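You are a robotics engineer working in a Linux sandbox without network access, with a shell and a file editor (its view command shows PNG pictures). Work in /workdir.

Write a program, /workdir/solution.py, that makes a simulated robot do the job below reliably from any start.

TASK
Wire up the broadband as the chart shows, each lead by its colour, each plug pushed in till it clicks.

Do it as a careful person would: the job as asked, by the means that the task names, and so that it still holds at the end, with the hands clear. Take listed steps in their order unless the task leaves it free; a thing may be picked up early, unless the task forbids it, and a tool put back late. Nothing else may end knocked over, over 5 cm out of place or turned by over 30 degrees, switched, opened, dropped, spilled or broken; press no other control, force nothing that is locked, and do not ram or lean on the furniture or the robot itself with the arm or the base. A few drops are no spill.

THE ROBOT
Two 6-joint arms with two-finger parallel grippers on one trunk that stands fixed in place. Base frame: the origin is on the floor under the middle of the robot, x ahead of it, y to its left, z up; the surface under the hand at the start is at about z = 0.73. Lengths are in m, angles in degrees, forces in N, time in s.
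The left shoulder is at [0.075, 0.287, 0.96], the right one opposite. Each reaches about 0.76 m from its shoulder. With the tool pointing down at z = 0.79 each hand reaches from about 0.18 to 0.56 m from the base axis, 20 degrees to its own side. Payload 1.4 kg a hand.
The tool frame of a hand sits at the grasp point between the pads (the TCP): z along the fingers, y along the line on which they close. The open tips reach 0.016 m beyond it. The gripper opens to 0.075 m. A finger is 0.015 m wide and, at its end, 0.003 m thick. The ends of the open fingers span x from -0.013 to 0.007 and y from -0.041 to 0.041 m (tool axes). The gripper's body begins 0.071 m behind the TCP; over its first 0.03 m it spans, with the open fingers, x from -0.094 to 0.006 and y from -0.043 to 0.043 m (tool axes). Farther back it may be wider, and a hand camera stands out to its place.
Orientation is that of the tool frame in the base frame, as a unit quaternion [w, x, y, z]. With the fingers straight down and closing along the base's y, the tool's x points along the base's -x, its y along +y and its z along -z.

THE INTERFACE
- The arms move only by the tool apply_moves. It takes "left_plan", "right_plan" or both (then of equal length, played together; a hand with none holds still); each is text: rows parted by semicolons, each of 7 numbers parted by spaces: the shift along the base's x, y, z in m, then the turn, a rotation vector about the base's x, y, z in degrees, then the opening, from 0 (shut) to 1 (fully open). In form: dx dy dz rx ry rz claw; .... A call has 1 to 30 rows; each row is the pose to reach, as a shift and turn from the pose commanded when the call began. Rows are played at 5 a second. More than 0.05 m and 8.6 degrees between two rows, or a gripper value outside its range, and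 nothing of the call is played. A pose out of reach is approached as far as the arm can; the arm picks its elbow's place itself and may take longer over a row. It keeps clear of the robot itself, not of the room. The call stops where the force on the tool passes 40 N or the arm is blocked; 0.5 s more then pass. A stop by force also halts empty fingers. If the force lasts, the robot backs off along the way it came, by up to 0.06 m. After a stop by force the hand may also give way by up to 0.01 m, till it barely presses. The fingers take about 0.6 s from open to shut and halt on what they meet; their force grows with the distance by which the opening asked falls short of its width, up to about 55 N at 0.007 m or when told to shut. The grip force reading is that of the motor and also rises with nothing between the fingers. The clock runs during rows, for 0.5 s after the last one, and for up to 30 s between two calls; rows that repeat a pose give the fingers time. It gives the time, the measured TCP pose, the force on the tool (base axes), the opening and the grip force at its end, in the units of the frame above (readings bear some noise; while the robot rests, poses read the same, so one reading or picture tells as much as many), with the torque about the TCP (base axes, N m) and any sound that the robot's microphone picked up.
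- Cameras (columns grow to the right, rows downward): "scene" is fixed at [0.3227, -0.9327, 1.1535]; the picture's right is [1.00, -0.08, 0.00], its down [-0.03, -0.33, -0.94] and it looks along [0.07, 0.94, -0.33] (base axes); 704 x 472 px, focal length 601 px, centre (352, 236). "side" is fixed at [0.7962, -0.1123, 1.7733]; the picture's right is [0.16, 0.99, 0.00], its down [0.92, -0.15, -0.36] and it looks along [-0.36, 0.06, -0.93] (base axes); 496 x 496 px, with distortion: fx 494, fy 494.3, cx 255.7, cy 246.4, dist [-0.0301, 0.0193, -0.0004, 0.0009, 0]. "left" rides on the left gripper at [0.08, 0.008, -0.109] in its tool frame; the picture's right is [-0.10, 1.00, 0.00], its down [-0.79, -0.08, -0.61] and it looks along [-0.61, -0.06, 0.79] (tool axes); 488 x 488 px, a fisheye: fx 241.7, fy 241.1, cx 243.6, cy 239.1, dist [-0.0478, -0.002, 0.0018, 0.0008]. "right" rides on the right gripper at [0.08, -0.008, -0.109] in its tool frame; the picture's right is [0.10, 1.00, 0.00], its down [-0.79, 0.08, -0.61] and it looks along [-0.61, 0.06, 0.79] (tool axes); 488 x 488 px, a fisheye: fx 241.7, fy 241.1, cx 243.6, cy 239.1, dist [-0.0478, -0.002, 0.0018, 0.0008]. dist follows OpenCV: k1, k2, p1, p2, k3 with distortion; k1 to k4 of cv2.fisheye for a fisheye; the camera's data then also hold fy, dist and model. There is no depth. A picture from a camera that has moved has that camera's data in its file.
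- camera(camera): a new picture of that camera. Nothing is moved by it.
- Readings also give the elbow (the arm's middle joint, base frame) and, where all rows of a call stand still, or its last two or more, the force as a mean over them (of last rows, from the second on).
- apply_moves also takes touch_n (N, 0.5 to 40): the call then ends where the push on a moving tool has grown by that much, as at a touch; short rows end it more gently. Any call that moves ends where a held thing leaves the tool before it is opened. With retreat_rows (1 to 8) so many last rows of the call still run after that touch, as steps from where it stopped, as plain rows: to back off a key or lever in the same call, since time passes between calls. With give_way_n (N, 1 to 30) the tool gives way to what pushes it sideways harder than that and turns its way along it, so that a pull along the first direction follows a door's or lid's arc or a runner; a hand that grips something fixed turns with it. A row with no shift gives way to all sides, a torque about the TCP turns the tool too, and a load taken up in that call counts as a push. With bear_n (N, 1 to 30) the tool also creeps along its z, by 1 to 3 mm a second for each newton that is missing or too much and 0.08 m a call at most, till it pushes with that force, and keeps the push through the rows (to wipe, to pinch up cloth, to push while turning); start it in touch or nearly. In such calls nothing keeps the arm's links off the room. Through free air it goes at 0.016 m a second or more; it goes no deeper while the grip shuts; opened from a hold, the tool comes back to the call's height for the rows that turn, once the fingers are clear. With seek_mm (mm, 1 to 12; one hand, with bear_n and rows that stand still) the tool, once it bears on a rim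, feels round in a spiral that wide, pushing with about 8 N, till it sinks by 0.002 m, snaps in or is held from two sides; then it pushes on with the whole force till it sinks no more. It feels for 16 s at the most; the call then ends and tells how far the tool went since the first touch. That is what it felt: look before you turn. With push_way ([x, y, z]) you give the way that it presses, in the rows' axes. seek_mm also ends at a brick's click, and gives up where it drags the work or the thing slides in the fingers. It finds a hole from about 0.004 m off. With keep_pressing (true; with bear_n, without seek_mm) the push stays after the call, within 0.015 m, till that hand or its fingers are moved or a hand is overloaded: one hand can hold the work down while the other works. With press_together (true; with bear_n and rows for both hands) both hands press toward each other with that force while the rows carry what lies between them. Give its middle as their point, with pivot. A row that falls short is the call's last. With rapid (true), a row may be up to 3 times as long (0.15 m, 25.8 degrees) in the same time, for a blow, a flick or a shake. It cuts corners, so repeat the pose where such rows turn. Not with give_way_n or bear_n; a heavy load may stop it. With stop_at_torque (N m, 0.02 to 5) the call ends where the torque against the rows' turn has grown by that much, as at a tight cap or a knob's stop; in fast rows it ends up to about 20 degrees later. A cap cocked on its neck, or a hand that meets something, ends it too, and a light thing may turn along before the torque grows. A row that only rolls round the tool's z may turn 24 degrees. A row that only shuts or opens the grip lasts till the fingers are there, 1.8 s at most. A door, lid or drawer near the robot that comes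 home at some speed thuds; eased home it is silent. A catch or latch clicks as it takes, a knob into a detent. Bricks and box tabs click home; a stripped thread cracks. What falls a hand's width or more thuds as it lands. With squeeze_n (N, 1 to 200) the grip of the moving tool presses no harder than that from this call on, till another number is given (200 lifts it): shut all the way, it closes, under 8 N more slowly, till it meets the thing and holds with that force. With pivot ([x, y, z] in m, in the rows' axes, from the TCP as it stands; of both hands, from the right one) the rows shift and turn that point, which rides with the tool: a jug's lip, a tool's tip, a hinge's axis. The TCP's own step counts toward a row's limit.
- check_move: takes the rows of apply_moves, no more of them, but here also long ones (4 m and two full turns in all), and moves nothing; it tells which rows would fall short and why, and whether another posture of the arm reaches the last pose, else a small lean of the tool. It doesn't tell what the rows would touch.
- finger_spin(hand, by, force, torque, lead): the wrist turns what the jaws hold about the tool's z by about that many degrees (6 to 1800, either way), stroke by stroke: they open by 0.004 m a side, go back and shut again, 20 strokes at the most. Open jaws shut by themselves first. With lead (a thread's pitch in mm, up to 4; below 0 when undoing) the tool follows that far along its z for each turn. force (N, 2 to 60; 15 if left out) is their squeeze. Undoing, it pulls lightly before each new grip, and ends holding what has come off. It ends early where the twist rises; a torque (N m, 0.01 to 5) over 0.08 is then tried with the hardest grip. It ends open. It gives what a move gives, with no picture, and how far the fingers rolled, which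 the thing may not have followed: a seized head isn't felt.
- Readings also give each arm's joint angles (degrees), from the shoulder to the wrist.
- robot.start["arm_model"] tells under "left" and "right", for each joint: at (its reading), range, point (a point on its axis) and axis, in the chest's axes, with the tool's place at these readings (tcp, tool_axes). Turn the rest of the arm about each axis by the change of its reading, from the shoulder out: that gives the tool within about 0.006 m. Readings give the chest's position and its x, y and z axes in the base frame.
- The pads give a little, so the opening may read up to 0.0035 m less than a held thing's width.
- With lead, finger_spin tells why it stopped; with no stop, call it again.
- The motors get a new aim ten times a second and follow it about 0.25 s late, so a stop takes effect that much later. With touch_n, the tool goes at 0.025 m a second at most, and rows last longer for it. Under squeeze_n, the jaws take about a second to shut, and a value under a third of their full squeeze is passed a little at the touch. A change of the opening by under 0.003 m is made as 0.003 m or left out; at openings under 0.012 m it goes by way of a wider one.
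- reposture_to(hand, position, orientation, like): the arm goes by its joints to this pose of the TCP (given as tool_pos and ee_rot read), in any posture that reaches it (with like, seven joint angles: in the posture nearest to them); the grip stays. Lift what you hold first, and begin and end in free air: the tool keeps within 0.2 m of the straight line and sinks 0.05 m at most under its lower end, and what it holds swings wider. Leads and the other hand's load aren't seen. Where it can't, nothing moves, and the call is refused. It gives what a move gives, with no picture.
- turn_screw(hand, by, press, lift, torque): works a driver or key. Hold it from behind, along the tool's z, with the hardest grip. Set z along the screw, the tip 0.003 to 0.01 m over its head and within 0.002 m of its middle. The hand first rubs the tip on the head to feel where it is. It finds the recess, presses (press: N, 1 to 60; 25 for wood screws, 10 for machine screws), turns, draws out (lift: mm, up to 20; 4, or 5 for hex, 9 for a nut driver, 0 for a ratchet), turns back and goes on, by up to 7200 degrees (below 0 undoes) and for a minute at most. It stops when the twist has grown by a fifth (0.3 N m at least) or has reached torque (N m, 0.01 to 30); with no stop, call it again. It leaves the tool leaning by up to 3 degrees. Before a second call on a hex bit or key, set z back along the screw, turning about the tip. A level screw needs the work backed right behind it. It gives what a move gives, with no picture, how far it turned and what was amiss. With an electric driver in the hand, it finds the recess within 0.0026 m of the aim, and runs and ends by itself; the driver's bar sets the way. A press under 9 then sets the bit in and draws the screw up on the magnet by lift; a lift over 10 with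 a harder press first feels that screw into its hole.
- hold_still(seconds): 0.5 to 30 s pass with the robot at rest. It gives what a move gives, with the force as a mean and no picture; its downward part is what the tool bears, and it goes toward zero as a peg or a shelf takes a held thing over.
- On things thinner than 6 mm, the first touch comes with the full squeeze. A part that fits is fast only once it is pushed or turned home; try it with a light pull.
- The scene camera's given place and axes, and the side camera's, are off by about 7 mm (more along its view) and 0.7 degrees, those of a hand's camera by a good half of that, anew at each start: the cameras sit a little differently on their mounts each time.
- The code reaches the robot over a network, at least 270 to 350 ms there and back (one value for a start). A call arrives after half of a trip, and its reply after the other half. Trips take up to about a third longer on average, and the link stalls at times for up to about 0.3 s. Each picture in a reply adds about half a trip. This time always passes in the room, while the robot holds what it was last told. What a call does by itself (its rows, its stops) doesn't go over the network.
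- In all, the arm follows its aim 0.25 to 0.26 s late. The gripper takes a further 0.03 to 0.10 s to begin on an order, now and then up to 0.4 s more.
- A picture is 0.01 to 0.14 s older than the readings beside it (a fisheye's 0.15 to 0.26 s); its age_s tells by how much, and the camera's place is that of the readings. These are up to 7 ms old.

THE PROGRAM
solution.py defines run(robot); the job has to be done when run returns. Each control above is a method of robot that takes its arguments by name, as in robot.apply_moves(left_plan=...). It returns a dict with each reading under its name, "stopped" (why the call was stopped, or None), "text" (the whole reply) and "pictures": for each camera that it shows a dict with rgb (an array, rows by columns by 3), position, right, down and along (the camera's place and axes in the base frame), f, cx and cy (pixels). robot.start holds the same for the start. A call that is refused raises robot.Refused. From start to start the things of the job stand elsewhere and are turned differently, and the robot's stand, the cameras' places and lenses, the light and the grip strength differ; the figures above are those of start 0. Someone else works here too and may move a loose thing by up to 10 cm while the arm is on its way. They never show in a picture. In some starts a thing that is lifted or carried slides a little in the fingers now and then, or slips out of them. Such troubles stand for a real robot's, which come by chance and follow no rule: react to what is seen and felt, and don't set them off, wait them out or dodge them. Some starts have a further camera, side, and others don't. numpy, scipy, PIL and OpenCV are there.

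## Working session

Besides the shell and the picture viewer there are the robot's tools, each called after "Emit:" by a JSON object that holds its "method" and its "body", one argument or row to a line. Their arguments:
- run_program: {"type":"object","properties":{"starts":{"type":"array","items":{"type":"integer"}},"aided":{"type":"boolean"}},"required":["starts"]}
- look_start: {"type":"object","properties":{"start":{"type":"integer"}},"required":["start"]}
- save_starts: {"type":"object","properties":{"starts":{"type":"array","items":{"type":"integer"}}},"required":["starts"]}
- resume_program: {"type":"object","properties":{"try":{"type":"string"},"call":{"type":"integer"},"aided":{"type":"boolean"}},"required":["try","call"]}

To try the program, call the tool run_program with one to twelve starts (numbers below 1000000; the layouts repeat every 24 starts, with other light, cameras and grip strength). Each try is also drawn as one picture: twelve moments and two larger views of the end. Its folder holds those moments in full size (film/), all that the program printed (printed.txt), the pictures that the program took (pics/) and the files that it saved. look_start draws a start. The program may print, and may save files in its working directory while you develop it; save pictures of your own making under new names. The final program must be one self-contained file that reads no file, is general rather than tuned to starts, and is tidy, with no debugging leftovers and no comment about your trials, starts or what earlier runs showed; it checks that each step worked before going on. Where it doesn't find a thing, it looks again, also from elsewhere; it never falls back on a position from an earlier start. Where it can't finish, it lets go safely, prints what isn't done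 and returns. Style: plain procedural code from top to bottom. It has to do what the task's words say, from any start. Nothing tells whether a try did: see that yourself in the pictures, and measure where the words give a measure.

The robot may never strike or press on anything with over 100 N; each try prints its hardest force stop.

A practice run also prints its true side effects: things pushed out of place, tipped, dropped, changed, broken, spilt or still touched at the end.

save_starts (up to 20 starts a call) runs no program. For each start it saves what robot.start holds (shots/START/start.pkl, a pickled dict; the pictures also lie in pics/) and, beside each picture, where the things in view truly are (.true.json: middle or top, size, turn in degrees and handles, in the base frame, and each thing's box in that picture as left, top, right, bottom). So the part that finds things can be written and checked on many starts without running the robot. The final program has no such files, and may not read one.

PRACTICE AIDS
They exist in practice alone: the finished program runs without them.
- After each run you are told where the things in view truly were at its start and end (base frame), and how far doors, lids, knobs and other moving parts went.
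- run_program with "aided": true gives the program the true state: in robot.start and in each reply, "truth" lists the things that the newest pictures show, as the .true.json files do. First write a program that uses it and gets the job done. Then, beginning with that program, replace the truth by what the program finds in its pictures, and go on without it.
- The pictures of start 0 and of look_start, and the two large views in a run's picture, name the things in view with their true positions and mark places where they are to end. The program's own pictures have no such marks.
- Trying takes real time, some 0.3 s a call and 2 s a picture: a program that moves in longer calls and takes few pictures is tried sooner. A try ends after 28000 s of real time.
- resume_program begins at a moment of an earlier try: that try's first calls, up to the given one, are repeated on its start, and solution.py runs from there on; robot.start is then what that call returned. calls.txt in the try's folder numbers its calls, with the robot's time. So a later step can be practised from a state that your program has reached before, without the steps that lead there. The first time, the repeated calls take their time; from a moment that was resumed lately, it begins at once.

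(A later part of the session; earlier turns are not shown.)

```bash
cd /workdir && cat src/80_work.py
```

```text
# ---------------------------------------------------------------- reach and room

def grasp_pose(plug, pitch, yaw=0):
    """The tool astride a plug's body, with its fingertips level with the plug's underside if that lies flat."""
    lowest = 7 * abs(np.sin(np.radians(pitch))) + FINGER_TIP * np.cos(np.radians(pitch))
    tool = pose(middle_of(plug), (0, 0, heading_of(plug) + yaw)) @ pose((-min(8.5, pitch / 3), 0, 0)) @ tilted(pitch)
    tool[2, 3] = lowest
    return tool


def room_for(rig, hand, tool, width, own=None):
    """The joints' margin at a pose of the tool; below zero also where the hand would meet something fixed."""
    fingers = [[x, side * (width / 2 + out), z, 1] for side in (1, -1)
               for x, out, z in ((7, 2, 14), (-8, 2, 14), (7, 8, -13), (-23, 4, -5), (-33, 4, -20), (7, 19, -40), (-45, 4, -40), (-58, 4, -60))]
    balls = np.array(fingers + HAND_BALLS)
    middles, radii = carry(tool, balls[:, :3]), balls[:, 3]
    plugs = [np.repeat(socket_pose(socket)[:3, 3], 2) + [-BODY - BOOT, 0, -9, 9, -9, 9] for socket in rig.seated - {own}]
    boxes = np.array([box[:6] for box in BOXES.values()] + plugs).reshape(-1, 1, 3, 2)
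    gaps = np.linalg.norm(middles - np.clip(middles, boxes[..., 0], boxes[..., 1]), axis=2).min(0)
    stand = (carry(board_pose(rig.errors), middles)[:, 0] - radii < STAND_FRONT) & (middles[:, 2] - radii < STAND_TOP)
    if (gaps < radii).any() or (middles[:, 1] + radii > LEFT_BOUND).any() or stand.any() or (middles[:, 2] < radii - 3).any():
        return -1
    return reading_for(rig, hand, tool)[1]


def plan_grasp(rig, plug, kind, goal, pitches, yaw=0):
    """A hand and a pitch with which a lying plug can be taken and brought to the goal; None if there is none."""
    for least in (8, 3):
        for pitch in pitches:
            tool, width = grasp_pose(plug, pitch, yaw), PLUGS[kind][0]
            margins = {hand: min(room_for(rig, hand, tool, width + PLAYS[0]), room_for(rig, hand, goal @ inverse(plug) @ tool, width)) for hand in SIDE}
            able = [hand for hand in SIDE if margins[hand] > least]
            if able:
                return max(able, key=lambda hand: margins[hand] + 10 * (hand == rig.active)), pitch
    return None


def rise(rig, hand, level=CRUISE):
    tool = tool_now(rig, hand)
    if tool[2, 3] < level - 15:
        move(rig, hand, pose((0, 0, level - tool[2, 3])) @ tool, pace=20)
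    tool = tool_now(rig, hand)
    if tool[0, 3] > 30 and tool[2, 3] < 170:
        move(rig, hand, pose((-25 - tool[0, 3], 0, 0)) @ tool)


def ahead_of_base(rig, x):
    return x - board_pose(rig.errors)[0, 3]


def park(rig, hand):
    rise(rig, hand, 150)
    move(rig, hand, pose((ahead_of_base(rig, 350), 370 * SIDE[hand], 220)) @ tilted(15), pace=48)


def take_turn(rig, hand):
    """Gives the room over the table to this hand."""
    if rig.active not in (None, hand):
        park(rig, rig.active)
    rig.active = hand


def at_height(tool, level):
    return pose((0, 0, level - tool[2, 3])) @ tool


# ---------------------------------------------------------------- finding the plugs

def loose_plugs(rig, table, colour, kinds):
    """The fits of one colour that are good enough and can't be a plug that is home or the table's edge."""
    eye, lines = table['eye'], []
    for socket in rig.seated:
        ends = carry(socket_pose(socket), [[0, 0, 0], [-BODY - BOOT, 0, 0]]) - eye
        lines += [eye[:2] + ends[:, :2] * (PLUG_LEVEL - eye[2]) / ends[:, 2:]] * (COLOUR[socket] == colour)
    return [fit for fit in find_plugs(table, colour, kinds) if fit[0] > LEAST_FIT[colour] and middle_of(fit[2])[1] < LEFT_BOUND
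            and all(distance_to(line, middle_of(fit[2])[:2]) > 14 for line in lines)]


def survey(rig, job):
    """Looks the table over and gives each open socket a lying plug of its colour."""
    sightings, number = [], job.surveys
    job.surveys += 1
    colours = sorted({COLOUR[socket] for socket in SOCKETS if socket not in rig.seated})
    for hand in sorted(SIDE, key=lambda hand: hand != rig.active):
        take_turn(rig, hand)
        rise(rig, hand)
        rig.openings[hand] = FULL_OPENING
        for y in SIDE[hand] * (np.array([100, 330]) + (0, -50, 30)[number % 3]):
            move(rig, hand, pose((ahead_of_base(rig, (400, 450, 370)[number % 3]), y, 185)) @ tilted(20), pace=48)
            table = table_map(look(rig, hand), [-160, y], [170, 200], 1.0)
            for colour in colours:
                kinds = [SOCKETS[socket][0] for socket in CHART[colour]]
                sightings += [(score - abs(middle_of(plug)[1] - y) / 3000, colour, plug, scores[-1] - scores[0])
                              for score, _, plug, scores in loose_plugs(rig, table, colour, list(dict.fromkeys(kinds)))]
    for colour in colours:
        found, sockets = [], [socket for socket in CHART[colour] if socket not in rig.seated]
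        for _, _, plug, width in sorted((seen for seen in sightings if seen[1] == colour), key=lambda seen: -seen[0]):
            if len(found) < len(sockets) and all(np.linalg.norm(middle_of(plug) - middle_of(other)) > 15 for other, _ in found):
                found.append((plug, width))
        found.sort(key=lambda seen: seen[1] if colour == 'white' else -seen[0][1, 3])
        for socket in sockets:
            job.plugs.pop(socket, None)
        job.plugs.update(zip(sockets, (plug for plug, _ in found)))


def inspect(rig, job, socket, hand):
    """Looks straight down on a socket's plug and notes where it lies; gives the map, or None if it isn't there."""
    take_turn(rig, hand)
    rise(rig, hand)
    rig.openings[hand] = 50
    for _ in range(3):
        x, y, _ = expected = middle_of(job.plugs[socket])
        tools = [pose((min(x + ahead, 0), min(y, 430), CRUISE + 10)) @ tilted(pitch) for ahead, pitch in ((70, 0), (50, 0), (45, 8), (20, 12), (0, 18), (-20, 24))]
        move(rig, hand, next((tool for tool in tools if room_for(rig, hand, tool, 50) > 13), tools[-1]), pace=45)
        table = table_map(look(rig, hand), expected, [150, 150], 0.7)
        mate = job.plugs.get(MATE[socket])
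        found = [(np.linalg.norm(middle_of(plug) - expected) - 100 * score, plug)
                 for score, _, plug, _ in loose_plugs(rig, table, COLOUR[socket], [SOCKETS[socket][0]])
                 if mate is None or np.linalg.norm(middle_of(plug) - middle_of(mate)) > 12]
        if not found:
            return None
        job.plugs[socket] = min(found, key=lambda seen: seen[0])[1]
        if np.linalg.norm(middle_of(job.plugs[socket]) - expected) < 30:
            break
    return table


# ---------------------------------------------------------------- taking and shifting a plug

def holds(rig, hand, width):
    return abs(read_width(rig, hand) + PAD_GIVE - width) < 0.8


def hover(rig, hand, tool, opening):
    """Goes over a pose of the tool and looks."""
    take_turn(rig, hand)
    rise(rig, hand)
    rig.openings[hand] = opening
    move(rig, hand, at_height(tool, CRUISE), pace=45)
    return look(rig, hand)


def set_astride(rig, hand, tool):
    """Comes down to a pose of the tool, always the same way so that the joints' friction stays the same, and grips."""
    for height in (25, 9, -1.5):
        move(rig, hand, pose((0, 0, height)) @ tool, pace=20)
    set_grip(rig, hand, 0)


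def seat_in_hand(rig, hand, plug):
    """The pose in the tool's frame of a plug that has just been gripped with the fingertips on the table."""
    tool = tool_now(rig, hand)
    tool[2, 3] -= np.clip(carry(tool, [[7, 0, FINGER_TIP], [-8, 0, FINGER_TIP]])[:, 2].min() - TIP_REST, -3, 1)
    held = inverse(tool) @ plug
    return pose((held[0, 3], 0, held[2, 3])) @ inverse(tilted(np.degrees(np.arctan2(-tool[:2, 2] @ unit(tool[:2, 0]), -tool[2, 2]))))


def let_go(rig, hand):
    set_grip(rig, hand, read_width(rig, hand) + 13)
    tool = tool_now(rig, hand)
    move(rig, hand, at_height(pose((-15 * (tool[0, 3] > -40), 0, 0)) @ tool, max(CRUISE, tool[2, 3])), pace=15)


def lay_down(rig, hand, tool):
    """Lowers the held plug till the tool has this pose, and lets go."""
    rise(rig, hand)
    move(rig, hand, at_height(tool, CRUISE), pace=25)
    for height in (12, 0):
        move(rig, hand, pose((0, 0, height)) @ tool, pace=15)
    let_go(rig, hand)


def steps_round(lengths):
    return [pose((length * np.cos(way), length * np.sin(way), 0)) for length in lengths for way in np.radians(range(0, 360, 30))]


def strain(rig, job, socket, plug):
    """How far a plug at this pose would have to drag its lead's other end."""
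    mate = socket_pose(MATE[socket]) if MATE[socket] in rig.seated else job.plugs.get(MATE[socket], plug)
    return max(np.linalg.norm(boot_of(plug) - boot_of(mate)) - CORD_SPAN, 0)


def way_out(rig, job, socket, hand, tool, table, room):
    """The shift along the table that takes a gripped plug out from under other cords before it is lifted."""
    plug, (width, _, nose, *_) = job.plugs[socket], PLUGS[SOCKETS[socket][0]]

    def worth(step):
        halfway = pose(step[:3, 3] / 2) @ plug
        return (min(room_about(table, room, step @ plug, -BODY, nose, width), 9) - np.linalg.norm(step[:3, 3]) / 12
                - strain(rig, job, socket, step @ plug) / 5 - 6 * (room_about(table, room, halfway, -22, -6, width + 6) < 1))

    return next(step for step in sorted([np.eye(4)] + steps_round((15, 28, 42)), key=lambda step: -worth(step))
                if not step[:3, 3].any() or room_for(rig, hand, step @ tool, width) > 1)


def shifts(rig, job, socket, table, room, high_room):
    """Ways to shift a plug along the table, the best first: where to grip, how thick it is there, how high to keep the
    fingertips, where to take that place, and where the plug then lies. It is gripped by its body, nose, boot or cord."""
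    plug, kind = job.plugs[socket], SOCKETS[socket][0]
    width, _, nose, nose_width, _ = PLUGS[kind]
    grips = [(plug, width, 0, 0), (plug, width, 5.5, 2), (plug @ pose((-24, 0, 0)), 7, 0, 2), (plug @ pose((17, 0, 0)), width, 0, 3)]
    grips += [(lying(kind, *place, heading), 4.4, 0, 3 + index / 3)
              for index, (place, heading) in enumerate(zip(*cord_behind(table, COLOUR[socket], plug))) if index % 2]
    options = []
    for hold, thickness, lift, cost in grips:
        free = room_about(table, high_room if lift else room, hold, -BODY / 2 - 9, -BODY / 2 + 9, thickness + PLAYS[1] + 8)
        covered = lift and room_about(table, room, plug, -BODY, 0, width - 4) < 1
        cost += 25 * (free < 1 or covered) - min(free, 6) / 2
        cost += sum(15 for place in job.misses if np.linalg.norm(middle_of(hold) - place) < 12)
        for step in steps_round((25, 45, 70, 100)):
            goal, length = step @ hold, np.linalg.norm(step[:3, 3])
            if thickness > 5:
                goal = lying(kind, *middle_of(goal)[:2], heading_of(hold) - np.clip(heading_of(hold) - np.clip(heading_of(hold), -25, 25), -90, 90))
                spot = goal @ inverse(hold) @ plug
            elif step[:2, 3] @ hold[:2, 0] < -0.4 * length:
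                trail = unit(middle_of(plug) - middle_of(goal))[:2]
                spot = lying(kind, *(middle_of(goal)[:2] + trail * np.linalg.norm(middle_of(plug) - middle_of(hold))),
                             np.degrees(np.arctan2(trail[1], trail[0])))
            else:
                continue
            crossing = min(room_about(table, high_room, pose(step[:3, 3] * part) @ hold, -BODY / 2 - 5, -BODY / 2 + 5, thickness + 6) for part in (0.33, 0.67, 1))
            gain = min(room_about(table, room, spot, -BODY - 4, nose, width + PLAYS[1] + 8), 14)
            options.append((cost + length / 15 + 8 * (crossing < 1) - 1.5 * gain + 20 * (gain < 1) + strain(rig, job, socket, spot) / 3,
                            hold, thickness, lift, goal, spot))
    return [option[1:] for option in sorted(options, key=lambda option: option[0])]


def shift_plug(rig, job, socket, table, room):
    """Shifts a plug that is covered, hemmed in or out of reach to where it can be taken."""
    kind = SOCKETS[socket][0]
    hanging = [colour for colour, ends in CHART.items() if rig.seated & set(ends)]
    options = shifts(rig, job, socket, table, room, clearance(table, hanging, COLOUR[socket], job.plugs[socket]))
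    for final in (True, False):
        for hold, thickness, lift, goal, spot in options[:300]:
            if final and not any(min(room_for(rig, hand, grasp_pose(spot, 40), 40), room_for(rig, hand, socket_pose(socket) @ inverse(spot) @ grasp_pose(spot, 40), 15)) > 3 for hand in SIDE):
                continue
            for yaw in (0, 180):
                plan = plan_grasp(rig, hold, kind, goal, (14, 0, 28), yaw)
                if plan:
                    hand, tool = plan[0], pose((0, 0, lift)) @ grasp_pose(hold, plan[1], yaw)
                    hover(rig, hand, tool, thickness + PLAYS[1] + 2)
                    set_astride(rig, hand, tool)
                    gripped = read_width(rig, hand) > 0.8
                    job.misses += [middle_of(hold)] * (not gripped)
                    if gripped:
                        move(rig, hand, pose((0, 0, 4)) @ goal @ inverse(hold) @ tool, pace=10)
                        job.plugs[socket] = spot
                    let_go(rig, hand)
                    return 'shifted' if gripped else 'not gripped'
    return 'out of reach'


# ---------------------------------------------------------------- pushing home

def press(rig, hand, socket, step, force):
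    """Moves the held plug by the step, pushes it straight ahead (below zero: pulls) with up to the force and eases off.
    The joints are springs, so each is led beyond its place by just what its share of the push bends it.
    Gives whether a click was heard."""
    model, angles = rig.models[hand], np.array(rig.reading[hand + '_joint angles'])[JOINTS]
    tool, axes = tool_now(rig, hand), board_pose(rig.errors)[:3, :3]
    slopes = arm_pose(model, angles + offsets_of(rig.errors, hand))[1]
    lever = axes @ (socket_pose(socket)[:3, 3] - tool[:3, 3])
    torques = np.sign(force) * (np.degrees(slopes[:3]).T @ axes[:, 0] + slopes[3:].T @ np.cross(lever, axes[:, 0])) / 1000
    here = reading_for(rig, hand, tool)[0]
    ahead, aside = (difference(reading_for(rig, hand, pose(part * np.array(step)) @ tool)[0], here)[:3] for part in ([1, 0, 0], [0, 1, 1]))
    top = abs(force)
    forces = np.r_[0, 0, 0.5, 1, 2, 3, np.arange(4.5, top, 2.5), top, np.arange(top - 3.7, 0, -3.7), 0, 0]
    start = arm_pose(model, angles)[0]
    stopped = play(rig, hand, [difference(pose(aside + ahead * min((row + 1) / 10, 1)) @ arm_pose(model, angles + np.degrees(push * torques / STIFFNESS))[0], start)
                               for row, push in enumerate(forces)])
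    text = rig.reading['text']
    if stopped:
        play(rig, hand, np.zeros((5, 6)))
        text += '\n' + rig.reading['text']
    return any(line.startswith('heard') and ('snap' in line or 'click' in line) for line in text.splitlines())


def nose_at(rig, hand, socket, held):
    """Where the held plug's tip is, from the middle of the socket's mouth."""
    return carry(inverse(socket_pose(socket)) @ tool_now(rig, hand) @ held, [PLUGS[SOCKETS[socket][0]][2] - SEAT, 0, 0])


def push_home(rig, hand, socket, held):
    """Brings the held plug before its socket, aims and pushes; again a little off the aim if it misses the mouth."""
    kind, home = SOCKETS[socket][0], socket_pose(socket)
    width, _, nose, *_ = PLUGS[kind]

    def tool_at(gap, up=0, dip=0):
        return home @ pose((SEAT - nose - gap, 0, up), (0, dip, 0)) @ inverse(held)

    far = next((gap for gap in (35, 50, 65, 80) if room_for(rig, hand, at_height(tool_at(gap, 0, 20), CRUISE), width) > 0), 95)
    over = at_height(tool_at(far, 0, 20), CRUISE)
    for x in sorted({min(over[0, 3], -40), over[0, 3]}):
        if move(rig, hand, pose((x - over[0, 3], 0, 0)) @ over, pace=25):
            return False
    gripped = held
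    for attempt, up in enumerate(AIMS):
        if move(rig, hand, tool_at(far, -3, 20), pace=15) or not holds(rig, hand, width):
            return False
        view = look(rig, hand)
        tool = tool_now(rig, hand)
        fitted, score = fit_held(view, kind, tool @ gripped, 0.4 if attempt else 0.8)
        change = inverse(tool @ gripped) @ fitted
        slipped = score > 4 and (attempt or abs(carry(change, [nose, 0, 0])[2]) > 1.6 or abs(turn_of(change)[1]) > 3.5)
        held = gripped @ change if slipped else gripped
        if room_for(rig, hand, tool_at(SEAT - nose), width) < 0:
            return False
        for gap in (16, 10, 6, 3.5):
            if move(rig, hand, tool_at(gap, up), pace=15):
                return False
            if gap < 16:
                look(rig, hand)
                miss = nose_at(rig, hand, socket, held) - [0, 0, up]
                if gap < 10 and np.linalg.norm(miss[1:]) < 0.9:
                    break
        if miss[0] < -12 or np.linalg.norm(miss[1:]) > 5:
            continue
        if press(rig, hand, socket, [nose - SEAT, 0, 0] - miss, FORCES[0]) or press(rig, hand, socket, [0, 0, 0], FORCES[1]):
            return True
        depth = nose_at(rig, hand, socket, held)[0]
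        if depth > 2:
            press(rig, hand, socket, [-depth - 5, 0, 0], -16)
        if depth > nose - 3.5 and attempt:
            break
    move(rig, hand, tool_at(35), pace=15)
    return False


def stands_out(view, socket):
    """How far out of its socket a plug seems to stand, and how plainly it shows."""
    steps = np.outer(np.arange(-9, 3.1, 0.25), [1, 0, 0])
    plug, score = fit_from_behind(view, SOCKETS[socket][0], socket_pose(socket), steps, 0.2)
    return socket_pose(socket)[0, 3] - plug[0, 3], score


def is_home(rig, job, socket):
    """Looks at a socket from where its plug was pushed in. If the plug isn't plainly home, feels for it and presses it."""
    hand, tool = job.pushed[socket]
    width = PLUGS[SOCKETS[socket][0]][0]
    for force in (*FORCES, None):
        out, plainness = stands_out(hover(rig, hand, pose((-15, 0, 0)) @ tool, width + PLAYS[0]), socket)
        if out < 3 and plainness > 2.3 or not force:
            return out < 4.5
        set_astride(rig, hand, pose((-out * (plainness > 3.7), 0, 1.5)) @ tool)
        there = holds(rig, hand, width)
        clicked = there and press(rig, hand, socket, [out * (plainness > 3.7), 0, 0], force)
        let_go(rig, hand)
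        if clicked or not there:
            return clicked


def note_seated(rig, job, socket):
    rig.seated.add(socket)
    job.plugs.pop(socket, None)
    if MATE[socket] in job.plugs:
        job.plugs[MATE[socket]] = towed(job.plugs[MATE[socket]], socket_pose(socket))


def wire(rig, job, socket):
    """One try at bringing a socket's plug home; gives how it ended."""
    kind = SOCKETS[socket][0]
    width = PLUGS[kind][0]
    plan = plan_grasp(rig, job.plugs[socket], kind, socket_pose(socket), PITCHES)
    table = inspect(rig, job, socket, plan[0] if plan else 'left' if job.plugs[socket][1, 3] > 0 else 'right')
    if table is None:
        return 'lost'
    plug = job.plugs[socket]
    room = clearance(table, CHART, COLOUR[socket], plug)
    plan = plan_grasp(rig, plug, kind, socket_pose(socket), PITCHES)
    plays = [extra for extra in PLAYS if room_about(table, room, plug, -BODY + 1, -5, width + extra + 8) > 1]
    job.visits[socket] += 1
    if not plan or (not plays and job.visits[socket] % 4):
        outcome = shift_plug(rig, job, socket, table, room)
        if not plan or outcome != 'out of reach':
            return outcome
    hand, pitch = plan
    view = hover(rig, hand, grasp_pose(plug, pitch), width + max(plays, default=PLAYS[1]))
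    score, fresh = refit_plug(table_map(view, middle_of(plug), [80, 80], 0.7), COLOUR[socket], kind, plug, 22)
    if score < LEAST_FIT[COLOUR[socket]] - 0.1 and job.visits[socket] % 2:
        return 'moved'
    offset = (middle_of(fresh) - middle_of(plug)) * (score > 0.55)
    plug = job.plugs[socket] = fresh if np.linalg.norm(offset) > 5 else pose(offset / 2) @ plug
    tool = grasp_pose(plug, pitch)
    set_astride(rig, hand, tool)
    if not holds(rig, hand, width):
        mistaken = MATE[socket] in job.plugs and holds(rig, hand, PLUGS[SOCKETS[MATE[socket]][0]][0])
        if mistaken:
            job.plugs[socket], job.plugs[MATE[socket]] = job.plugs[MATE[socket]], plug
        let_go(rig, hand)
        return 'mistaken' if mistaken else 'not gripped'
    held = seat_in_hand(rig, hand, plug)
    step = way_out(rig, job, socket, hand, tool, table, room)
    if step[:3, 3].any():
        move(rig, hand, pose((0, 0, 4)) @ step @ tool, pace=10)
    job.plugs[socket] = step @ plug
    rise(rig, hand)
    clicked = push_home(rig, hand, socket, held)
    if not clicked and read_width(rig, hand) > 3:
        lay_down(rig, hand, step @ tool)
        return 'no click'
    job.pushed[socket] = hand, socket_pose(socket) @ inverse(held)
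    let_go(rig, hand)
    if not is_home(rig, job, socket):
        return 'lost'
    note_seated(rig, job, socket)
    return 'home'


def run(robot):
    rig = new_rig(robot)
    job = SimpleNamespace(plugs={}, pushed={}, misses=[], setbacks=collections.Counter(), visits=collections.Counter(), surveys=0)
    for hand in ('right', 'left'):
        take_turn(rig, hand)
        calibrate(rig, hand)
    work(rig, job)


def work(rig, job):
    outcome = None
    for _ in range(32):
        if len(rig.seated) == len(SOCKETS):
            for socket in sorted(SOCKETS, key=lambda socket: SIDE[rig.active] * np.array([-SIDE[job.pushed[socket][0]], -SOCKETS[socket][1]]) @ [1000, 1]):
                if not is_home(rig, job, socket):
                    rig.seated.remove(socket)
        if len(rig.seated) == len(SOCKETS) or job.surveys > 5:
            break
        if outcome == 'lost' or not job.plugs:
            survey(rig, job)
        order = best_order(job.plugs, rig.seated, job.setbacks)[1]
        if order:
            outcome = wire(rig, job, order[0])
            job.setbacks[order[0]] += 2 * (outcome not in ('home', 'shifted', 'mistaken', 'moved'))
    park(rig, rig.active)
```

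```bash
cd /workdir && cat src/20_hand.py src/30_board.py src/40_arm.py
```

```text
# ---------------------------------------------------------------- the hand in its own camera

def finger_outline(hand, width, side):
    """One finger's outer and inner outline, as its hand's camera sees them, in the tool frame."""
    thickness, gap = FINGER_THICKNESS[side == SIDE[hand]], FINGER_GAP[side == SIDE[hand]]
    outer = np.array([[7.1, side * (width / 2 + t), z] for t, z in zip(thickness, FINGER_HEIGHTS)])
    inner = np.array([[x, side * (width / 2 + gap), z] for x, z in FINGER_FRONT])
    return outer, inner


def hand_edges(hand, width, mount):
    """Points and tangents on the outlines of the fingers and the wrist, the dark side to the tangent's right."""
    points, tangents = [], []
    for side in (1, -1):
        outer, inner = finger_outline(hand, width, side)
        for line, sense in [(outer, side)] + [(inner, -side)] * (width > 40):
            for a, b in zip(line[:-1], line[1:]):
                points += [a + part * (b - a) for part in (0.15, 0.38, 0.62, 0.85)]
                tangents += [unit(b - a) * sense] * 4
        points.append([7.0, side * (width / 2 + 0.8), FINGER_TIP])
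        tangents.append([0, 1, 0])
        offset = mount[:2, 3] - [WRIST_X, 0.24 * SIDE[hand]]
        angle = np.arctan2(offset[1], offset[0]) + side * np.arccos(WRIST_RADIUS / np.linalg.norm(offset))
        for z in np.linspace(-100, -122, 6):
            points.append([*(mount[:2, 3] - offset + WRIST_RADIUS * np.array([np.cos(angle), np.sin(angle)])), z])
            tangents.append([0, 0, -side])
    return np.array(points, float), np.array(tangents, float)


def fit_mount(hand, nominal, shots):
    """The camera's true pose in the tool frame from (picture, opening) pairs, and the share of edges that fit."""
    best = (nominal, 0.0)
    smooth = [blurred(picture['grey'], 0.7) for picture, _ in shots]
    for guess in [(0, 0, 0), (5, 0, 5), (-5, 0, -5), (5, 0, -5), (-5, 0, 5)]:
        step = np.array([*guess, 0, 0, 0], float)
        for reach in (14, 10, 6, 4, 2, 2):
            mount, found = nudged(nominal, step), []
            for (picture, width), image in zip(shots, smooth):
                points, tangents = hand_edges(hand, width, mount)
                pixels, normals, strength = find_edges(picture, mount, points, tangents, reach, image, True)
                keep = strength > 0.8
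                found.append((points[keep], pixels[keep], normals[keep]))
            points, pixels, normals = (np.concatenate(part) for part in zip(*found))

            def misfit(values):
                return ((project(shots[0][0], nudged(nominal, values), points) - pixels) * normals).sum(1) / 0.5

            step, _ = solve(misfit, step, [4, 4, 4, 0.3, 0.3, 0.3], 0.4 * reach, 4)
        share = np.sum(np.abs(misfit(step)) < 1) / sum(len(hand_edges(hand, w, mount)[0]) for _, w in shots)
        if share > best[1]:
            best = (nudged(nominal, step), share)
    return best


def hand_mask(picture, hand, mount, width):
    """Where the hand's own fingers and body hide the room."""
    mask = np.zeros(picture['grey'].shape, np.uint8)
    shapes = [HAND_BODY, HAND_WRIST]
    for side in (1, -1):
        outer, inner = finger_outline(hand, width, side)
        tip = [[x, side * (width / 2 + y), FINGER_TIP] for x in (7, -8) for y in (0, 2.5)]
        sections = [tip] + [[[x, y, z] for x in (a[0], -13 + 0.65 * (z - 10)) for y in (a[1], inner[0, 1])]
                            for a in [*outer, outer[-1] - [0, 0, 12]] for z in [a[2]]]
        shapes += [a + b for a, b in zip(sections[:-1], sections[1:])]
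    for shape in shapes:
        corners = np.round(project(picture, mount, shape) * 16).astype(np.int32)
        cv2.fillConvexPoly(mask, cv2.convexHull(corners), 1, shift=4)
    return mask > 0


# ---------------------------------------------------------------- the board in a hand camera

def drawn_mark(half_size, draw):
    """A mark drawn finely and reduced to the matching grid; draw gets a canvas and a map from mm to its pixels."""
    columns, rows = (2 * int(np.ceil(h / GRID)) + 1 for h in half_size)
    canvas = np.zeros((rows * 8, columns * 8), np.uint8)
    middle = np.array([columns, rows]) * 4 - 0.5
    draw(canvas, lambda mm: np.round((middle + np.array(mm) * [1, -1] * 8 / GRID) * 16).astype(np.int32))
    return cv2.resize(canvas.astype(np.float32) / 255, (columns, rows), interpolation=cv2.INTER_AREA)


def word_mark(text, size):
    length = sum(LETTERS[letter][0] for letter in text)

    def draw(canvas, to_pixels):
        left = -length / 2
        for letter in text:
            for stroke in LETTERS[letter][1:]:
                points = (np.array(stroke.split(), float).reshape(-1, 2) + [left, -34.5]) * size / 100
                cv2.polylines(canvas, [to_pixels(points)], False, 255, int(0.13 * size * 8 / GRID), shift=4)
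            left += LETTERS[letter][0]

    return drawn_mark((length * size / 200 + 1, 0.345 * size + 2), draw)


def hole_mark(kind, outlined):
    half = np.array(HOLES[kind]) / 2
    angles = np.radians(np.arange(0, 360, 15))
    shape = np.c_[np.cos(angles), np.sin(angles)] if kind == 'barrel' else np.array([[1, 1], [-1, 1], [-1, -1], [1, -1]])

    def draw(canvas, to_pixels):
        if outlined:
            cv2.fillPoly(canvas, [to_pixels(shape * (half + 1))], 255, shift=4)
        cv2.fillPoly(canvas, [to_pixels(shape * half)], 0 if outlined else 255, shift=4)

    return drawn_mark(half + 3.5, draw)


def board_marks():
    """The words and sockets on the devices: middle, the way down their rows, and how they look."""
    marks = []
    for device, face, text, y, place, size in PRINT:
        box, ink = BOXES[device], 1 if device in DARK_DEVICES else -1
        middle, down = ([box[0], y, place], [0, 0, -1]) if face == 'front' else ([place, y, box[5]], [-1, 0, 0])
        marks.append((np.array(middle, float), np.array(down, float), ink * word_mark(text, size)))
    for (device, _), (kind, y, z) in SOCKETS.items():
        outlined = device in ('TELEPHONE', 'ROUTER')
        look = hole_mark(kind, outlined) * (1 if outlined else -1)
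        marks.append((np.array([BOXES[device][0], y, z], float), np.array([0, 0, -1.0]), look))
    return marks


def first_hit(origin, directions):
    """For rays from the origin: how far (in their lengths) the nearest box is, its index and the axis of the face."""
    corners = np.array(list(BOXES.values()), float)[:, :6].reshape(-1, 3, 2)
    spans = (corners[None] - origin[:, None]) / (directions[:, None, :, None] + 1e-12)
    enter, leave = spans.min(3), spans.max(3).min(2)
    distance = np.where((enter.max(2) < leave) & (leave > 0), enter.max(2), np.inf)
    box, index = distance.argmin(1), np.arange(len(directions))
    return distance[index, box], box, enter[index, box].argmax(1)


def board_outline(eye):
    """Points and tangents on those edges of the boxes that stand out against what lies behind them."""
    points, tangents = [], []
    for name, box in BOXES.items():
        radius = box[6]
        core = np.reshape(box[:6], (3, 2)) + [radius, -radius]
        for axis, ends in itertools.product(range(3), itertools.product((0, 1), repeat=2)):
            others = [a for a in range(3) if a != axis]
            corner, outward = np.zeros(3), np.zeros(3)
            corner[others], outward[others] = core[others, ends], np.array(ends) * 2 - 1
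            facing = ((eye - corner) * outward)[others] > radius
            if facing[0] == facing[1] or core[axis, 1] - core[axis, 0] < 20:
                continue
            normal = unit(np.cross(corner - eye, np.eye(3)[axis]))
            corner += radius * normal * np.sign(normal @ outward)
            for place in np.arange(core[axis, 0] + 4, core[axis, 1] - 3, 14 if name == 'board' else 8):
                points.append(corner + place * np.eye(3)[axis])
                tangents.append(np.eye(3)[axis])
    points, tangents = np.array(points), np.array(tangents)
    seen = first_hit(eye, points - eye)[0] > 1 - 6 / np.linalg.norm(points - eye, axis=1)
    return points[seen], tangents[seen]


def match_marks(picture, camera, marks, clear, reach):
    """Finds the marks within reach pixels of where the camera pose puts them: index, pixel and likeness."""
    found, across = [], np.array([0, -1.0, 0])
    eye = camera[:3, 3]
    for index, (middle, down, look) in enumerate(marks):
        centre, right, below = project(picture, camera, [middle, middle + across, middle + down])
        scale = np.linalg.norm([right - centre, below - centre], axis=1)
        if scale.min() < 0.3 or np.cross(across, down) @ (middle - eye) < 0 or np.abs(centre - 244).max() > 250:
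            continue
        margin = np.minimum(np.ceil(reach / scale / GRID).astype(int) + 1, 50)
        u, v = ((np.arange(n + 2 * m) - (n - 1) / 2 - m) * GRID for n, m in zip(look.shape[::-1], margin))
        points = middle + u[None, :, None] * across + v[:, None, None] * down
        pixels = project(picture, camera, points)
        inner = np.s_[margin[1]:-margin[1], margin[0]:-margin[0]]
        mask = (sample(clear, pixels[inner]) > 0.99).astype(np.float32)
        sigma = 0.9 / scale / GRID
        template = cv2.GaussianBlur(look, (0, 0), sigmaX=sigma[0], sigmaY=sigma[1], borderType=cv2.BORDER_CONSTANT)
        share = (np.abs(template) * mask).sum() / np.abs(template).sum()
        if share < 0.5 or first_hit(eye, (middle - eye)[None])[0][0] < 0.98:
            continue
        patch = sample(picture['grey'], pixels, cv2.INTER_CUBIC)
        score = np.nan_to_num(cv2.matchTemplate(patch, template, cv2.TM_CCOEFF_NORMED, mask=mask), posinf=0, neginf=0)
        row, column = np.unravel_index(score.argmax(), score.shape)
        if 0 < row < score.shape[0] - 1 and 0 < column < score.shape[1] - 1 and score[row, column] > 0.55:
            shift_u = column - margin[0] + peak_offset(*score[row, column - 1:column + 2])
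            shift_v = row - margin[1] + peak_offset(*score[row - 1:row + 2, column])
            pixel = project(picture, camera, middle + GRID * (shift_u * across + shift_v * down))
            found.append((index, pixel, min(score[row, column], 1.0) * share ** 0.25))
    return found


def track_board(picture, prior, marks, hidden, reaches, spread):
    """Refines the camera's pose in the board's frame; gives it, the marks that agree with it and its covariance."""
    step, pivot = np.zeros(6), carry(prior, [0, 0, 100])
    smooth = blurred(picture['colour'], 0.7)
    for reach in reaches:
        camera = nudged(prior, step, pivot)
        size = 2 * min(reach, 4) + 1
        clear = cv2.erode((picture['inside'] & ~hidden).astype(np.float32), np.ones((size, size)))
        found = match_marks(picture, camera, marks, clear, reach)
        middles = np.array([marks[index][0] for index, _, _ in found]).reshape(-1, 3)
        centres = np.array([pixel for _, pixel, _ in found]).reshape(-1, 2)
        trust = np.array([1 / (0.15 + 1.5 * (1 - likeness)) for _, _, likeness in found])[:, None]
        points, tangents = board_outline(camera[:3, 3])
        seen = sample(clear, project(picture, camera, points)[None])[0] > 0.99
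        if not seen.any():
            return prior, 0, np.diag(np.square(spread))
        pixels, normals, strength = find_edges(picture, camera, points[seen], tangents[seen], reach, smooth, False)
        keep = strength > 0.7
        points, pixels, normals = points[seen][keep], pixels[keep], normals[keep]

        def misfit(values):
            moved = nudged(prior, values, pivot)
            edges = ((project(picture, moved, points) - pixels) * normals).sum(1) / 1.2
            return np.r_[((project(picture, moved, middles) - centres) * trust).ravel(), edges]

        for softness in (reach, 1):
            step, covariance = solve(misfit, step, spread, np.r_[np.full(centres.size, 1.5), np.full(len(points), 0.5)] * softness, 4)
    camera = nudged(prior, step, pivot)
    agreeing = np.linalg.norm(project(picture, camera, middles) - centres, axis=1) < 1.2
    return camera, int(agreeing.sum()), covariance


def search_board(picture, camera, hidden, seed):
    """The camera's rough pose in the board's frame, from its pose in the robot's, by the board's pattern of colours."""
    random = np.random.default_rng(seed)
    eye = np.array([-300, camera[1, 3], 250])
    aims = random.uniform([-50, -440, 0], [150, 440, 70], (1200, 3)) * np.where(np.arange(1200) % 2, 1, [[0.3], [1], [0.4]]).T
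    directions = aims - eye
    distance, box, axis = first_hit(eye, directions)
    on_table = np.isinf(distance)
    points = eye + directions * np.where(on_table, -eye[2] / directions[:, 2], distance)[:, None]
    light = np.where(on_table, 0, np.array([0.3, -1, -1, 0.5, -0.1, 0.5])[box] - 0.3 * (axis != 2))
    red = np.where(on_table, -0.1, np.array([0.25, 0.05, 0.05, 0.07, 0.03, 0.07])[box])
    keep = np.flatnonzero(points[:, 0] < 190)[:700]
    points, expected = points[keep].astype(np.float32), np.c_[light, red][keep].astype(np.float32)
    image = np.dstack([blurred(picture['tint'][..., :2].copy(), 1.5), picture['inside'] & ~hidden]).astype(np.float32)
    start = pose(-np.array(BOARD_NEAR, float)) @ camera
    mean, spread = np.zeros(6), np.diag([45.0, 110, 10, 4, 4, 6]) ** 2
    for count in (4000, 2000, 1000, 600, 600, 600, 600, 600, 600, 600):
        steps = random.multivariate_normal(mean, spread, count)
        axes = (Rotation.from_rotvec(steps[:, 3:], degrees=True).as_matrix() @ start[:3, :3]).astype(np.float32)
        seen = sample(image, lens(picture, (points - (start[:3, 3] + steps[:, None, :3]).astype(np.float32)) @ axes))
        weight = seen[..., 2:] / (seen[..., 2:].sum(1, keepdims=True) + 1e-6)
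        a, b = (v - (v * weight).sum(1, keepdims=True) for v in (seen[..., :2], expected[None]))
        likeness = (a * b * weight).sum(1) / np.sqrt((a * a * weight).sum(1) * (b * b * weight).sum(1) + 1e-12)
        best = steps[np.argsort(-likeness.sum(1) * np.minimum(seen[..., 2].mean(1) / 0.35, 1))[:40]]
        mean, spread = best[:20].mean(0), 1.3 * np.cov(best.T)
    return nudged(start, mean)



# ---------------------------------------------------------------- the arms' geometry

def difference(a, b):
    """The shift and turn that take pose b to pose a."""
    return np.r_[a[:3, 3] - b[:3, 3], turn_of(a @ inverse(b))]


def arm_model(start, hand):
    """The arm's six joints and its tool in the base frame, at the start's readings."""
    model = start['arm_model'][hand]
    chest = pose(np.array(start['chest position']) * 1000)
    chest[:3, :3] = np.transpose(start['chest axes'])
    tool = pose(np.array(model['tcp']) * 1000, Rotation.from_matrix(np.transpose(model['tool_axes'])).as_rotvec(degrees=True))
    return {'at': np.array(model['at'])[JOINTS], 'range': np.array(model['range'])[JOINTS], 'tool': chest @ tool,
            'axes': unit(np.array(model['axis'])[JOINTS] @ chest[:3, :3].T),
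            'points': carry(chest, np.array(model['point'])[JOINTS] * 1000)}


def arm_pose(model, angles):
    """The tool's pose at these joint angles, and how a degree of each joint shifts and turns it."""
    frame, axes, points = np.eye(4), [], []
    for axis, point, change in zip(model['axes'], model['points'], angles - model['at']):
        axes.append(frame[:3, :3] @ axis)
        points.append(carry(frame, point))
        frame = frame @ pose(point, axis * change) @ pose(-point)
    tool = frame @ model['tool']
    return tool, np.c_[np.radians(np.cross(axes, tool[:3, 3] - np.array(points))), axes].T


def arm_angles(model, tool, offsets=0):
    """Joint angles for a pose of the tool, and how many degrees they keep from the limits (below zero: out of reach)."""
    angles = model['at'].copy()
    low, high = model['range'].T
    for _ in range(40):
        reached, slopes = arm_pose(model, angles + offsets)
        error = difference(tool, reached)
        if np.abs(error).max() < 0.01:
            return angles, min((angles - low).min(), (high - angles).min(), angles[2] - BENT_ELBOW)
        step = np.linalg.solve(slopes.T @ slopes + 0.002 * np.eye(6), slopes.T @ error)
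        angles = np.clip(angles + step * min(1, 20 / np.abs(step).max()), low - 15, high + 15)
    return angles, -15


def tilted(pitch, yaw=0):
    """The tool with its fingers pointing down and, by the pitch, ahead; they close across the heading."""
    return pose(turn=(0, 0, yaw)) @ pose(turn=(0, 180 - pitch, 0))
```

```bash
cd /workdir && cat src/50_plugs.py src/55_held.py
```

```text
# ---------------------------------------------------------------- plugs on the table

def lead_likeness(change):
    """By colour, how much pixels look like that lead (1) and not like the table (0), from their change of tint."""
    light, red, yellow = np.moveaxis(change, -1, 0)
    raw = {'red': (red - 0.5 * np.maximum(yellow, 0)) / 0.9, 'yellow': yellow, 'blue': -(red + 1.2 * yellow) / 1.1}
    coloured = np.clip(4 * np.max(list(raw.values()), 0) - 0.9, 0, 1)
    raw['white'] = (light + 1.5 * np.clip(red - yellow, -0.1, 0.2)) / 0.62 * (1 - coloured)
    raw['black'] = np.minimum((0.7 * red - yellow) / 0.2 + 1.5 * np.maximum(-light - 0.6, 0), -light / 0.34) * (1 - coloured)
    return {colour: np.clip(2 * value - 0.5, 0, 1).astype(np.float32) for colour, value in raw.items()}


def in_view(view, pixels):
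    return sample((view['picture']['inside'] & ~view['hidden']).astype(np.float32), pixels) > 0.99


def table_map(view, middle, half, cell):
    """The table about a point as seen from above: where it is in view, and where it looks like each lead."""
    xs, ys = (m + np.arange(-h, h + 0.01, cell) for m, h in zip(middle[:2], half))
    points = np.stack(np.broadcast_arrays(xs[:, None], ys[None], PLUG_LEVEL), -1)
    pixels = project(view['picture'], view['camera'], points)
    seen = in_view(view, pixels) & ((points[..., 0] < BOXES['board'][0] - 1) | (np.abs(points[..., 1]) > BOXES['board'][3] + 15))
    tint = sample(view['picture']['tint'], pixels)
    usual = np.median(tint[seen], 0) if seen.any() else np.zeros(3)
    tint[~seen] = usual
    coded = np.clip((tint - usual) * 100 + 128.5, 0, 255).astype(np.uint8)
    table = (cv2.medianBlur(coded, 2 * int(35 / cell) + 1) - 128.0) / 100 + usual
    return {'corner': points[0, 0, :2], 'cell': cell, 'seen': seen, 'eye': view['camera'][:3, 3], **lead_likeness(tint - table)}


def ring(x, radius):
    angles = np.radians(np.arange(0, 360, 30))
    return np.c_[np.full(12, x), radius * np.cos(angles), radius * np.sin(angles)]


def block(x, width, height, chamfer=0):
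    return np.array([[x, a * (width / 2 - p), b * (height / 2 - q)]
                     for a in (-1, 1) for b in (-1, 1) for p, q in ((0, chamfer), (chamfer, 0))])


def plug_parts(kind):
    """A plug's convex parts, by their corners."""
    width, height, length, *nose = PLUGS[kind]
    return {'nose': np.r_[ring(0, nose[0] / 2), ring(length, nose[0] / 2)] if kind == 'barrel' else np.r_[block(0, *nose), block(length, *nose)],
            'body': np.r_[block(-0.3, width, height, 0.6), block(0.3 - BODY, width, height, 0.6)],
            'boot': np.r_[ring(-BODY, 4.3), ring(-BODY - BOOT, 2.9)],
            'cord': np.r_[ring(-BODY - BOOT, 2.2), ring(-BODY - BOOT - 12, 2.2)]}


def lying(kind, x, y, heading):
    """The pose of a plug that lies flat with its body's middle at x, y."""
    return pose((x, y, PLUGS[kind][1] / 2), (0, 0, heading)) @ pose((BODY / 2, 0, 0))


def middle_of(plug):
    return carry(plug, [-BODY / 2, 0, 0])


def boot_of(plug):
    return carry(plug, [-BODY - BOOT, 0, 0])[:2]


def heading_of(frame):
    return np.degrees(np.arctan2(frame[1, 0], frame[0, 0]))


def plug_pattern(table, colour, kind, place, heading):
    """How a lying plug shows on the map, centred on its body: positive on the plug, negative just round it."""
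    cell, eye = table['cell'], table['eye']
    half, parts, shapes = int(48 / cell), plug_parts(kind), {}
    parts['top'] = parts['body'][parts['body'][:, 2] > 0]
    parts['ahead'] = np.r_[ring(PLUGS[kind][2] + 5, 4), ring(PLUGS[kind][2] + 16, 4)]
    for name, corners in parts.items():
        points = carry(lying(kind, *place, heading), corners) - eye
        flat = eye[:2] + points[:, :2] * (PLUG_LEVEL - eye[2]) / np.minimum(points[:, 2:], -1)
        canvas = np.zeros((6 * half + 3, 6 * half + 3), np.uint8)
        hull = cv2.convexHull(np.round((((flat - place) / cell + half) * 3 + 1)[:, ::-1] * 16).astype(np.int32))
        shapes[name] = cv2.fillConvexPoly(canvas, hull, 1, shift=4)
    white = colour == 'white'
    pattern = -1.0 * (cv2.distanceTransform(1 - (shapes['body'] | shapes['boot']), cv2.DIST_L2, 3) < 3 * 3.5 / cell)
    pattern[shapes['ahead'] > 0] = -0.5
    pattern[cv2.dilate(shapes['nose'] * white | shapes['cord'], np.ones((3, 3)), iterations=int(3 / cell)) > 0] = 0
    for name, weight in (('cord', 0.5), ('body', 0.1 if white else 0.7), ('boot', 1), ('top', 1)):
        pattern[shapes[name] > 0] = weight
    return cv2.resize(pattern.astype(np.float32), (2 * half + 1,) * 2, interpolation=cv2.INTER_AREA)


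def other_leads(table, colour):
    return np.max([table[other] for other in CHART if other != colour], 0) > 0.5


def match_plug(table, colour, kind, place, headings, reach):
    """The best fit of a lying plug within reach of a place: its score (1 at best) and its pose."""
    cell, best = table['cell'], (-1, None)
    evidence = (2 * table[colour] - 1) * (table['seen'] & ~other_leads(table, colour))
    size = 2 * (int(48 / cell) + int(reach / cell) + 1) + 1
    centre = np.round((np.array(place) - table['corner']) / cell)
    window = cv2.warpAffine(evidence, np.c_[np.eye(2), size // 2 - centre[::-1]], (size, size))
    for heading in headings:
        pattern = plug_pattern(table, colour, kind, np.array(place), heading)
        score = cv2.matchTemplate(window, pattern, cv2.TM_CCORR) / np.abs(pattern).sum()
        row, column = np.array(np.unravel_index(score[1:-1, 1:-1].argmax(), score[1:-1, 1:-1].shape)) + 1
        if score[row, column] > best[0]:
            shift = np.array([row + peak_offset(*score[row - 1:row + 2, column]),
                              column + peak_offset(*score[row, column - 1:column + 2])]) - len(score) // 2
            best = (score[row, column], lying(kind, *(table['corner'] + (centre + shift) * cell), heading))
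    return best


def refit_plug(table, colour, kind, plug, reach):
    """Fits a plug anew near where it was thought to lie."""
    for turns in (np.arange(-16, 17, 4), np.arange(-3, 4, 1)):
        score, plug = match_plug(table, colour, kind, middle_of(plug)[:2], heading_of(plug) + turns, reach)
        reach = 2
    return score, plug


def find_plugs(table, colour, kinds):
    """The plugs of one colour that lie on the map, the likeliest first: score, kind and pose."""
    own = (table[colour] > 0.5) & table['seen']
    own |= (cv2.morphologyEx(own.astype(np.uint8), cv2.MORPH_CLOSE, disc(4.5 / table['cell'])) > 0) & (
        cv2.dilate(other_leads(table, colour).astype(np.uint8), disc(2 / table['cell'])) > 0)
    depth, found = blurred(cv2.distanceTransform(own.astype(np.uint8), cv2.DIST_L2, 5) * table['cell'], 2 / table['cell']), []
    for _ in range(5):
        row, column = np.unravel_index(depth.argmax(), depth.shape)
        if depth[row, column] < 3.3:
            break
        cv2.circle(depth, (int(column), int(row)), int(19 / table['cell']), 0, -1)
        _, rough = match_plug(table, colour, kinds[0], table['corner'] + np.array([row, column]) * table['cell'], range(0, 360, 15), 9)
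        ends = [refit_plug(table, colour, kinds[0], way, 6) for way in (rough, nudged(rough, np.array([0, 0, 0, 0, 0, 180]), middle_of(rough)))]
        rough = max(ends, key=lambda fit: fit[0])[1]
        fits = [(*refit_plug(table, colour, kind, rough, 4), kind) for kind in kinds]
        score, plug, kind = max(fits, key=lambda fit: fit[0])
        if all(np.linalg.norm(middle_of(plug) - middle_of(other[2])) > 10 for other in found):
            found.append((score, kind, plug, [fit[0] for fit in fits]))
    return sorted(found, key=lambda fit: -fit[0])


def map_values(table, layer, points):
    """A layer of the map at a two-dimensional array of places."""
    return sample(layer.astype(np.float32), ((points[..., :2] - table['corner']) / table['cell'])[..., ::-1])


def cord_behind(table, colour, plug):
    """The first stretch of a lying plug's cord: places 5 mm apart, and at each the heading toward the plug."""
    bends = np.array(list(itertools.product(np.arange(-12, 12.1, 1.5), repeat=3))).repeat(6, 1)
    headings = heading_of(plug) + np.cumsum(bends, 1)
    places = boot_of(plug) - 5 * np.cumsum(np.stack([np.cos(np.radians(headings)), np.sin(np.radians(headings))], -1), 1)
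    best = np.argmax(map_values(table, blurred(table[colour], 1.5 / table['cell']), places).sum(1) - np.abs(bends).mean(1) / 6)
    return places[best], headings[best]


def clearance(table, colours, colour, plug):
    """For each cell of the map, how far it is from the leads of these colours, but for the plug and its own cord."""
    cell, own = table['cell'], np.zeros(table['seen'].shape, np.uint8)
    for line, width in ((carry(plug, [[2, 0, 0], [-BODY, 0, 0]])[:, :2], 26), (np.r_[[middle_of(plug)[:2]], cord_behind(table, colour, plug)[0]], 18)):
        cv2.polylines(own, [np.round((line - table['corner']) / cell)[:, ::-1].astype(np.int32)], False, 1, int(width / cell))
    taken = np.zeros(own.shape, bool)
    for other in colours:
        shown = ((table[other] > 0.5) & table['seen'] & ((own == 0) | (other != colour))).astype(np.uint8)
        _, labels, boxes, _ = cv2.connectedComponentsWithStats(cv2.morphologyEx(shown, cv2.MORPH_OPEN, disc(1 / cell)))
        taken |= (labels > 0) & (np.hypot(boxes[:, 2], boxes[:, 3]) * cell > 24)[labels]
    return cv2.distanceTransform(1 - taken.astype(np.uint8), cv2.DIST_L2, 5).clip(0, 40 / cell) * cell


def room_about(table, layer, plug, rear, front, width):
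    """The least clearance in a rectangle that is given in a plug's frame."""
    points = np.stack(np.broadcast_arrays(np.linspace(rear, front, 14)[:, None], np.linspace(-width, width, 14) / 2, 0), -1)
    return map_values(table, layer, carry(plug, points)).min()


# ---------------------------------------------------------------- a plug seen from behind

def ground_likeness(view, tint):
    """How much tints look like the table or the board in this view, in light or shade."""
    points = np.stack(np.broadcast_arrays(np.linspace(-150, -15, 15)[:, None], view['camera'][1, 3] + np.linspace(-120, 120, 15), 0), -1)
    pixels = project(view['picture'], view['camera'], points)
    table = np.median(sample(view['picture']['tint'], pixels)[in_view(view, pixels)], 0)
    change = (tint - table)[..., 1:]
    nearest = np.clip(change @ WOOD_TINT / (WOOD_TINT @ WOOD_TINT), 0, 1.3)[..., None] * WOOD_TINT
    return np.exp(-np.square((change - nearest) / (0.08, 0.11)).sum(-1))


def cross_edges(view, kind, plug):
    """Seen from behind, a plug's cross edges lie at angles about its y axis through the camera. Gives the camera's
    place in the plug's frame, angles, and at each how plain an edge is and how much ground shows, both for a strip
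    over the middle and for one beside the boot."""
    width, height = PLUGS[kind][:2]
    camera = inverse(plug) @ view['camera']
    eye = camera[:3, 3]
    corners = np.array([[-BODY, height / 2], [0, height / 2 + 1]]) - eye[::2]
    rear, front = np.arctan2(corners[:, 1], corners[:, 0])
    angles = np.arange(rear - 0.3, front + 0.2, 0.0008)
    reach = np.interp(angles, [rear, max(front, rear + 0.01)], np.linalg.norm(corners, axis=1))
    plainness, ground = [], []
    for across in (np.linspace(-1, 1, 9) * (width / 2 - 2.5), np.outer([-1, 1], np.linspace(3.9, width / 2 - 1.2, 4)).ravel()):
        pixels = project(view['picture'], camera, np.stack(np.broadcast_arrays(
            (eye[0] + reach * np.cos(angles))[:, None], across, (eye[2] + reach * np.sin(angles))[:, None]), -1))
        strip = np.sqrt(np.abs(sample(view['picture']['colour'], pixels, cv2.INTER_CUBIC)) + 5)
        steps = np.gradient(gaussian_filter1d(strip, 4, axis=0), axis=0) * 10
        step = (np.median(steps, 1) + steps.mean(1)) / 2
        plainness.append(np.log1p(np.sqrt(step.mean(1) ** 2 + 4 * step.var(1)) / 0.15))
        ground.append(ground_likeness(view, sample(view['picture']['tint'], pixels).mean(1)))
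    return eye, angles, plainness, ground


def fit_from_behind(view, kind, plug, steps, trust):
    """The likeliest of the given steps (ahead, up, nose down) of a plug about its middle, and how well it fits.
    The trust says how strongly small steps are preferred."""
    width, height, length, _, nose_height = PLUGS[kind]
    eye, angles, (middle, sides), (middle_ground, sides_ground) = cross_edges(view, kind, plug)
    ahead, up, turn = steps.T[..., None] * [[[1]], [[1]], [[np.pi / 180]]]

    def angle_of(x, z):
        x = np.array(x, float) + BODY / 2
        return np.arctan2(up - x * np.sin(turn) + z * np.cos(turn) - eye[2], ahead - BODY / 2 + x * np.cos(turn) + z * np.sin(turn) - eye[0])

    def between(low, high, values):
        return np.interp(np.linspace(low, high, 12), angles, values)

    top = height / 2 - ROUNDING
    nose, front, rear, bottom = angle_of([length, -ROUNDING, ROUNDING - BODY, ROUNDING - BODY], np.array([nose_height / 2, top, top, -top])).T
    shown, highest = np.clip((front - rear) / 0.02, 0, 1), np.maximum(front, rear)
    score = (np.interp(highest, angles, middle) + np.interp(bottom, angles, sides) + shown * (np.interp(rear, angles, middle) - 0.7)
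             + 0.5 * np.clip((nose - highest) / 0.012, 0, 1) * (np.interp(nose, angles, middle) - 1.2))
    for low, high, plainness, weight in ((rear, front, middle, np.clip((front - rear) / 0.02 - 1, 0, 1)), (bottom, rear, sides, 0.6)):
        inside = between(low + 0.014, high - 0.014, plainness)
        score -= weight * (inside.max(0) + inside.mean(0) - 1) / 2
    score += GW[0] * (between(highest, highest + 0.03, middle_ground) - GW[1] * between(highest - 0.04, highest, middle_ground)).mean(0)
    score += GW[2] * (between(bottom - 0.03, bottom, sides_ground) - between(bottom, bottom + 0.03, sides_ground)).mean(0)
    best = np.argmax(score - trust * (np.log1p(np.square(steps / (2, 1, 2)).sum(1)) + np.square(steps[:, 0] / 4)))
    return plug @ nudged(np.eye(4), np.array([steps[best, 0], 0, steps[best, 1], 0, steps[best, 2], 0]), np.array([-BODY / 2, 0, 0])), score[best]


GW = [1.5, 2, 1, 0.6, 0.15]


def fit_held(view, kind, plug, trust):
    """Where a plug sits between the fingers, from where it was thought to sit, and how well that fits."""
    grid = np.stack(np.meshgrid(np.arange(-4, 4.1, 1), np.arange(-6, 6.1, 0.2), np.arange(-30, 30.1, 1)), -1)
    return fit_from_behind(view, kind, plug, grid.reshape(-1, 3), trust)
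```

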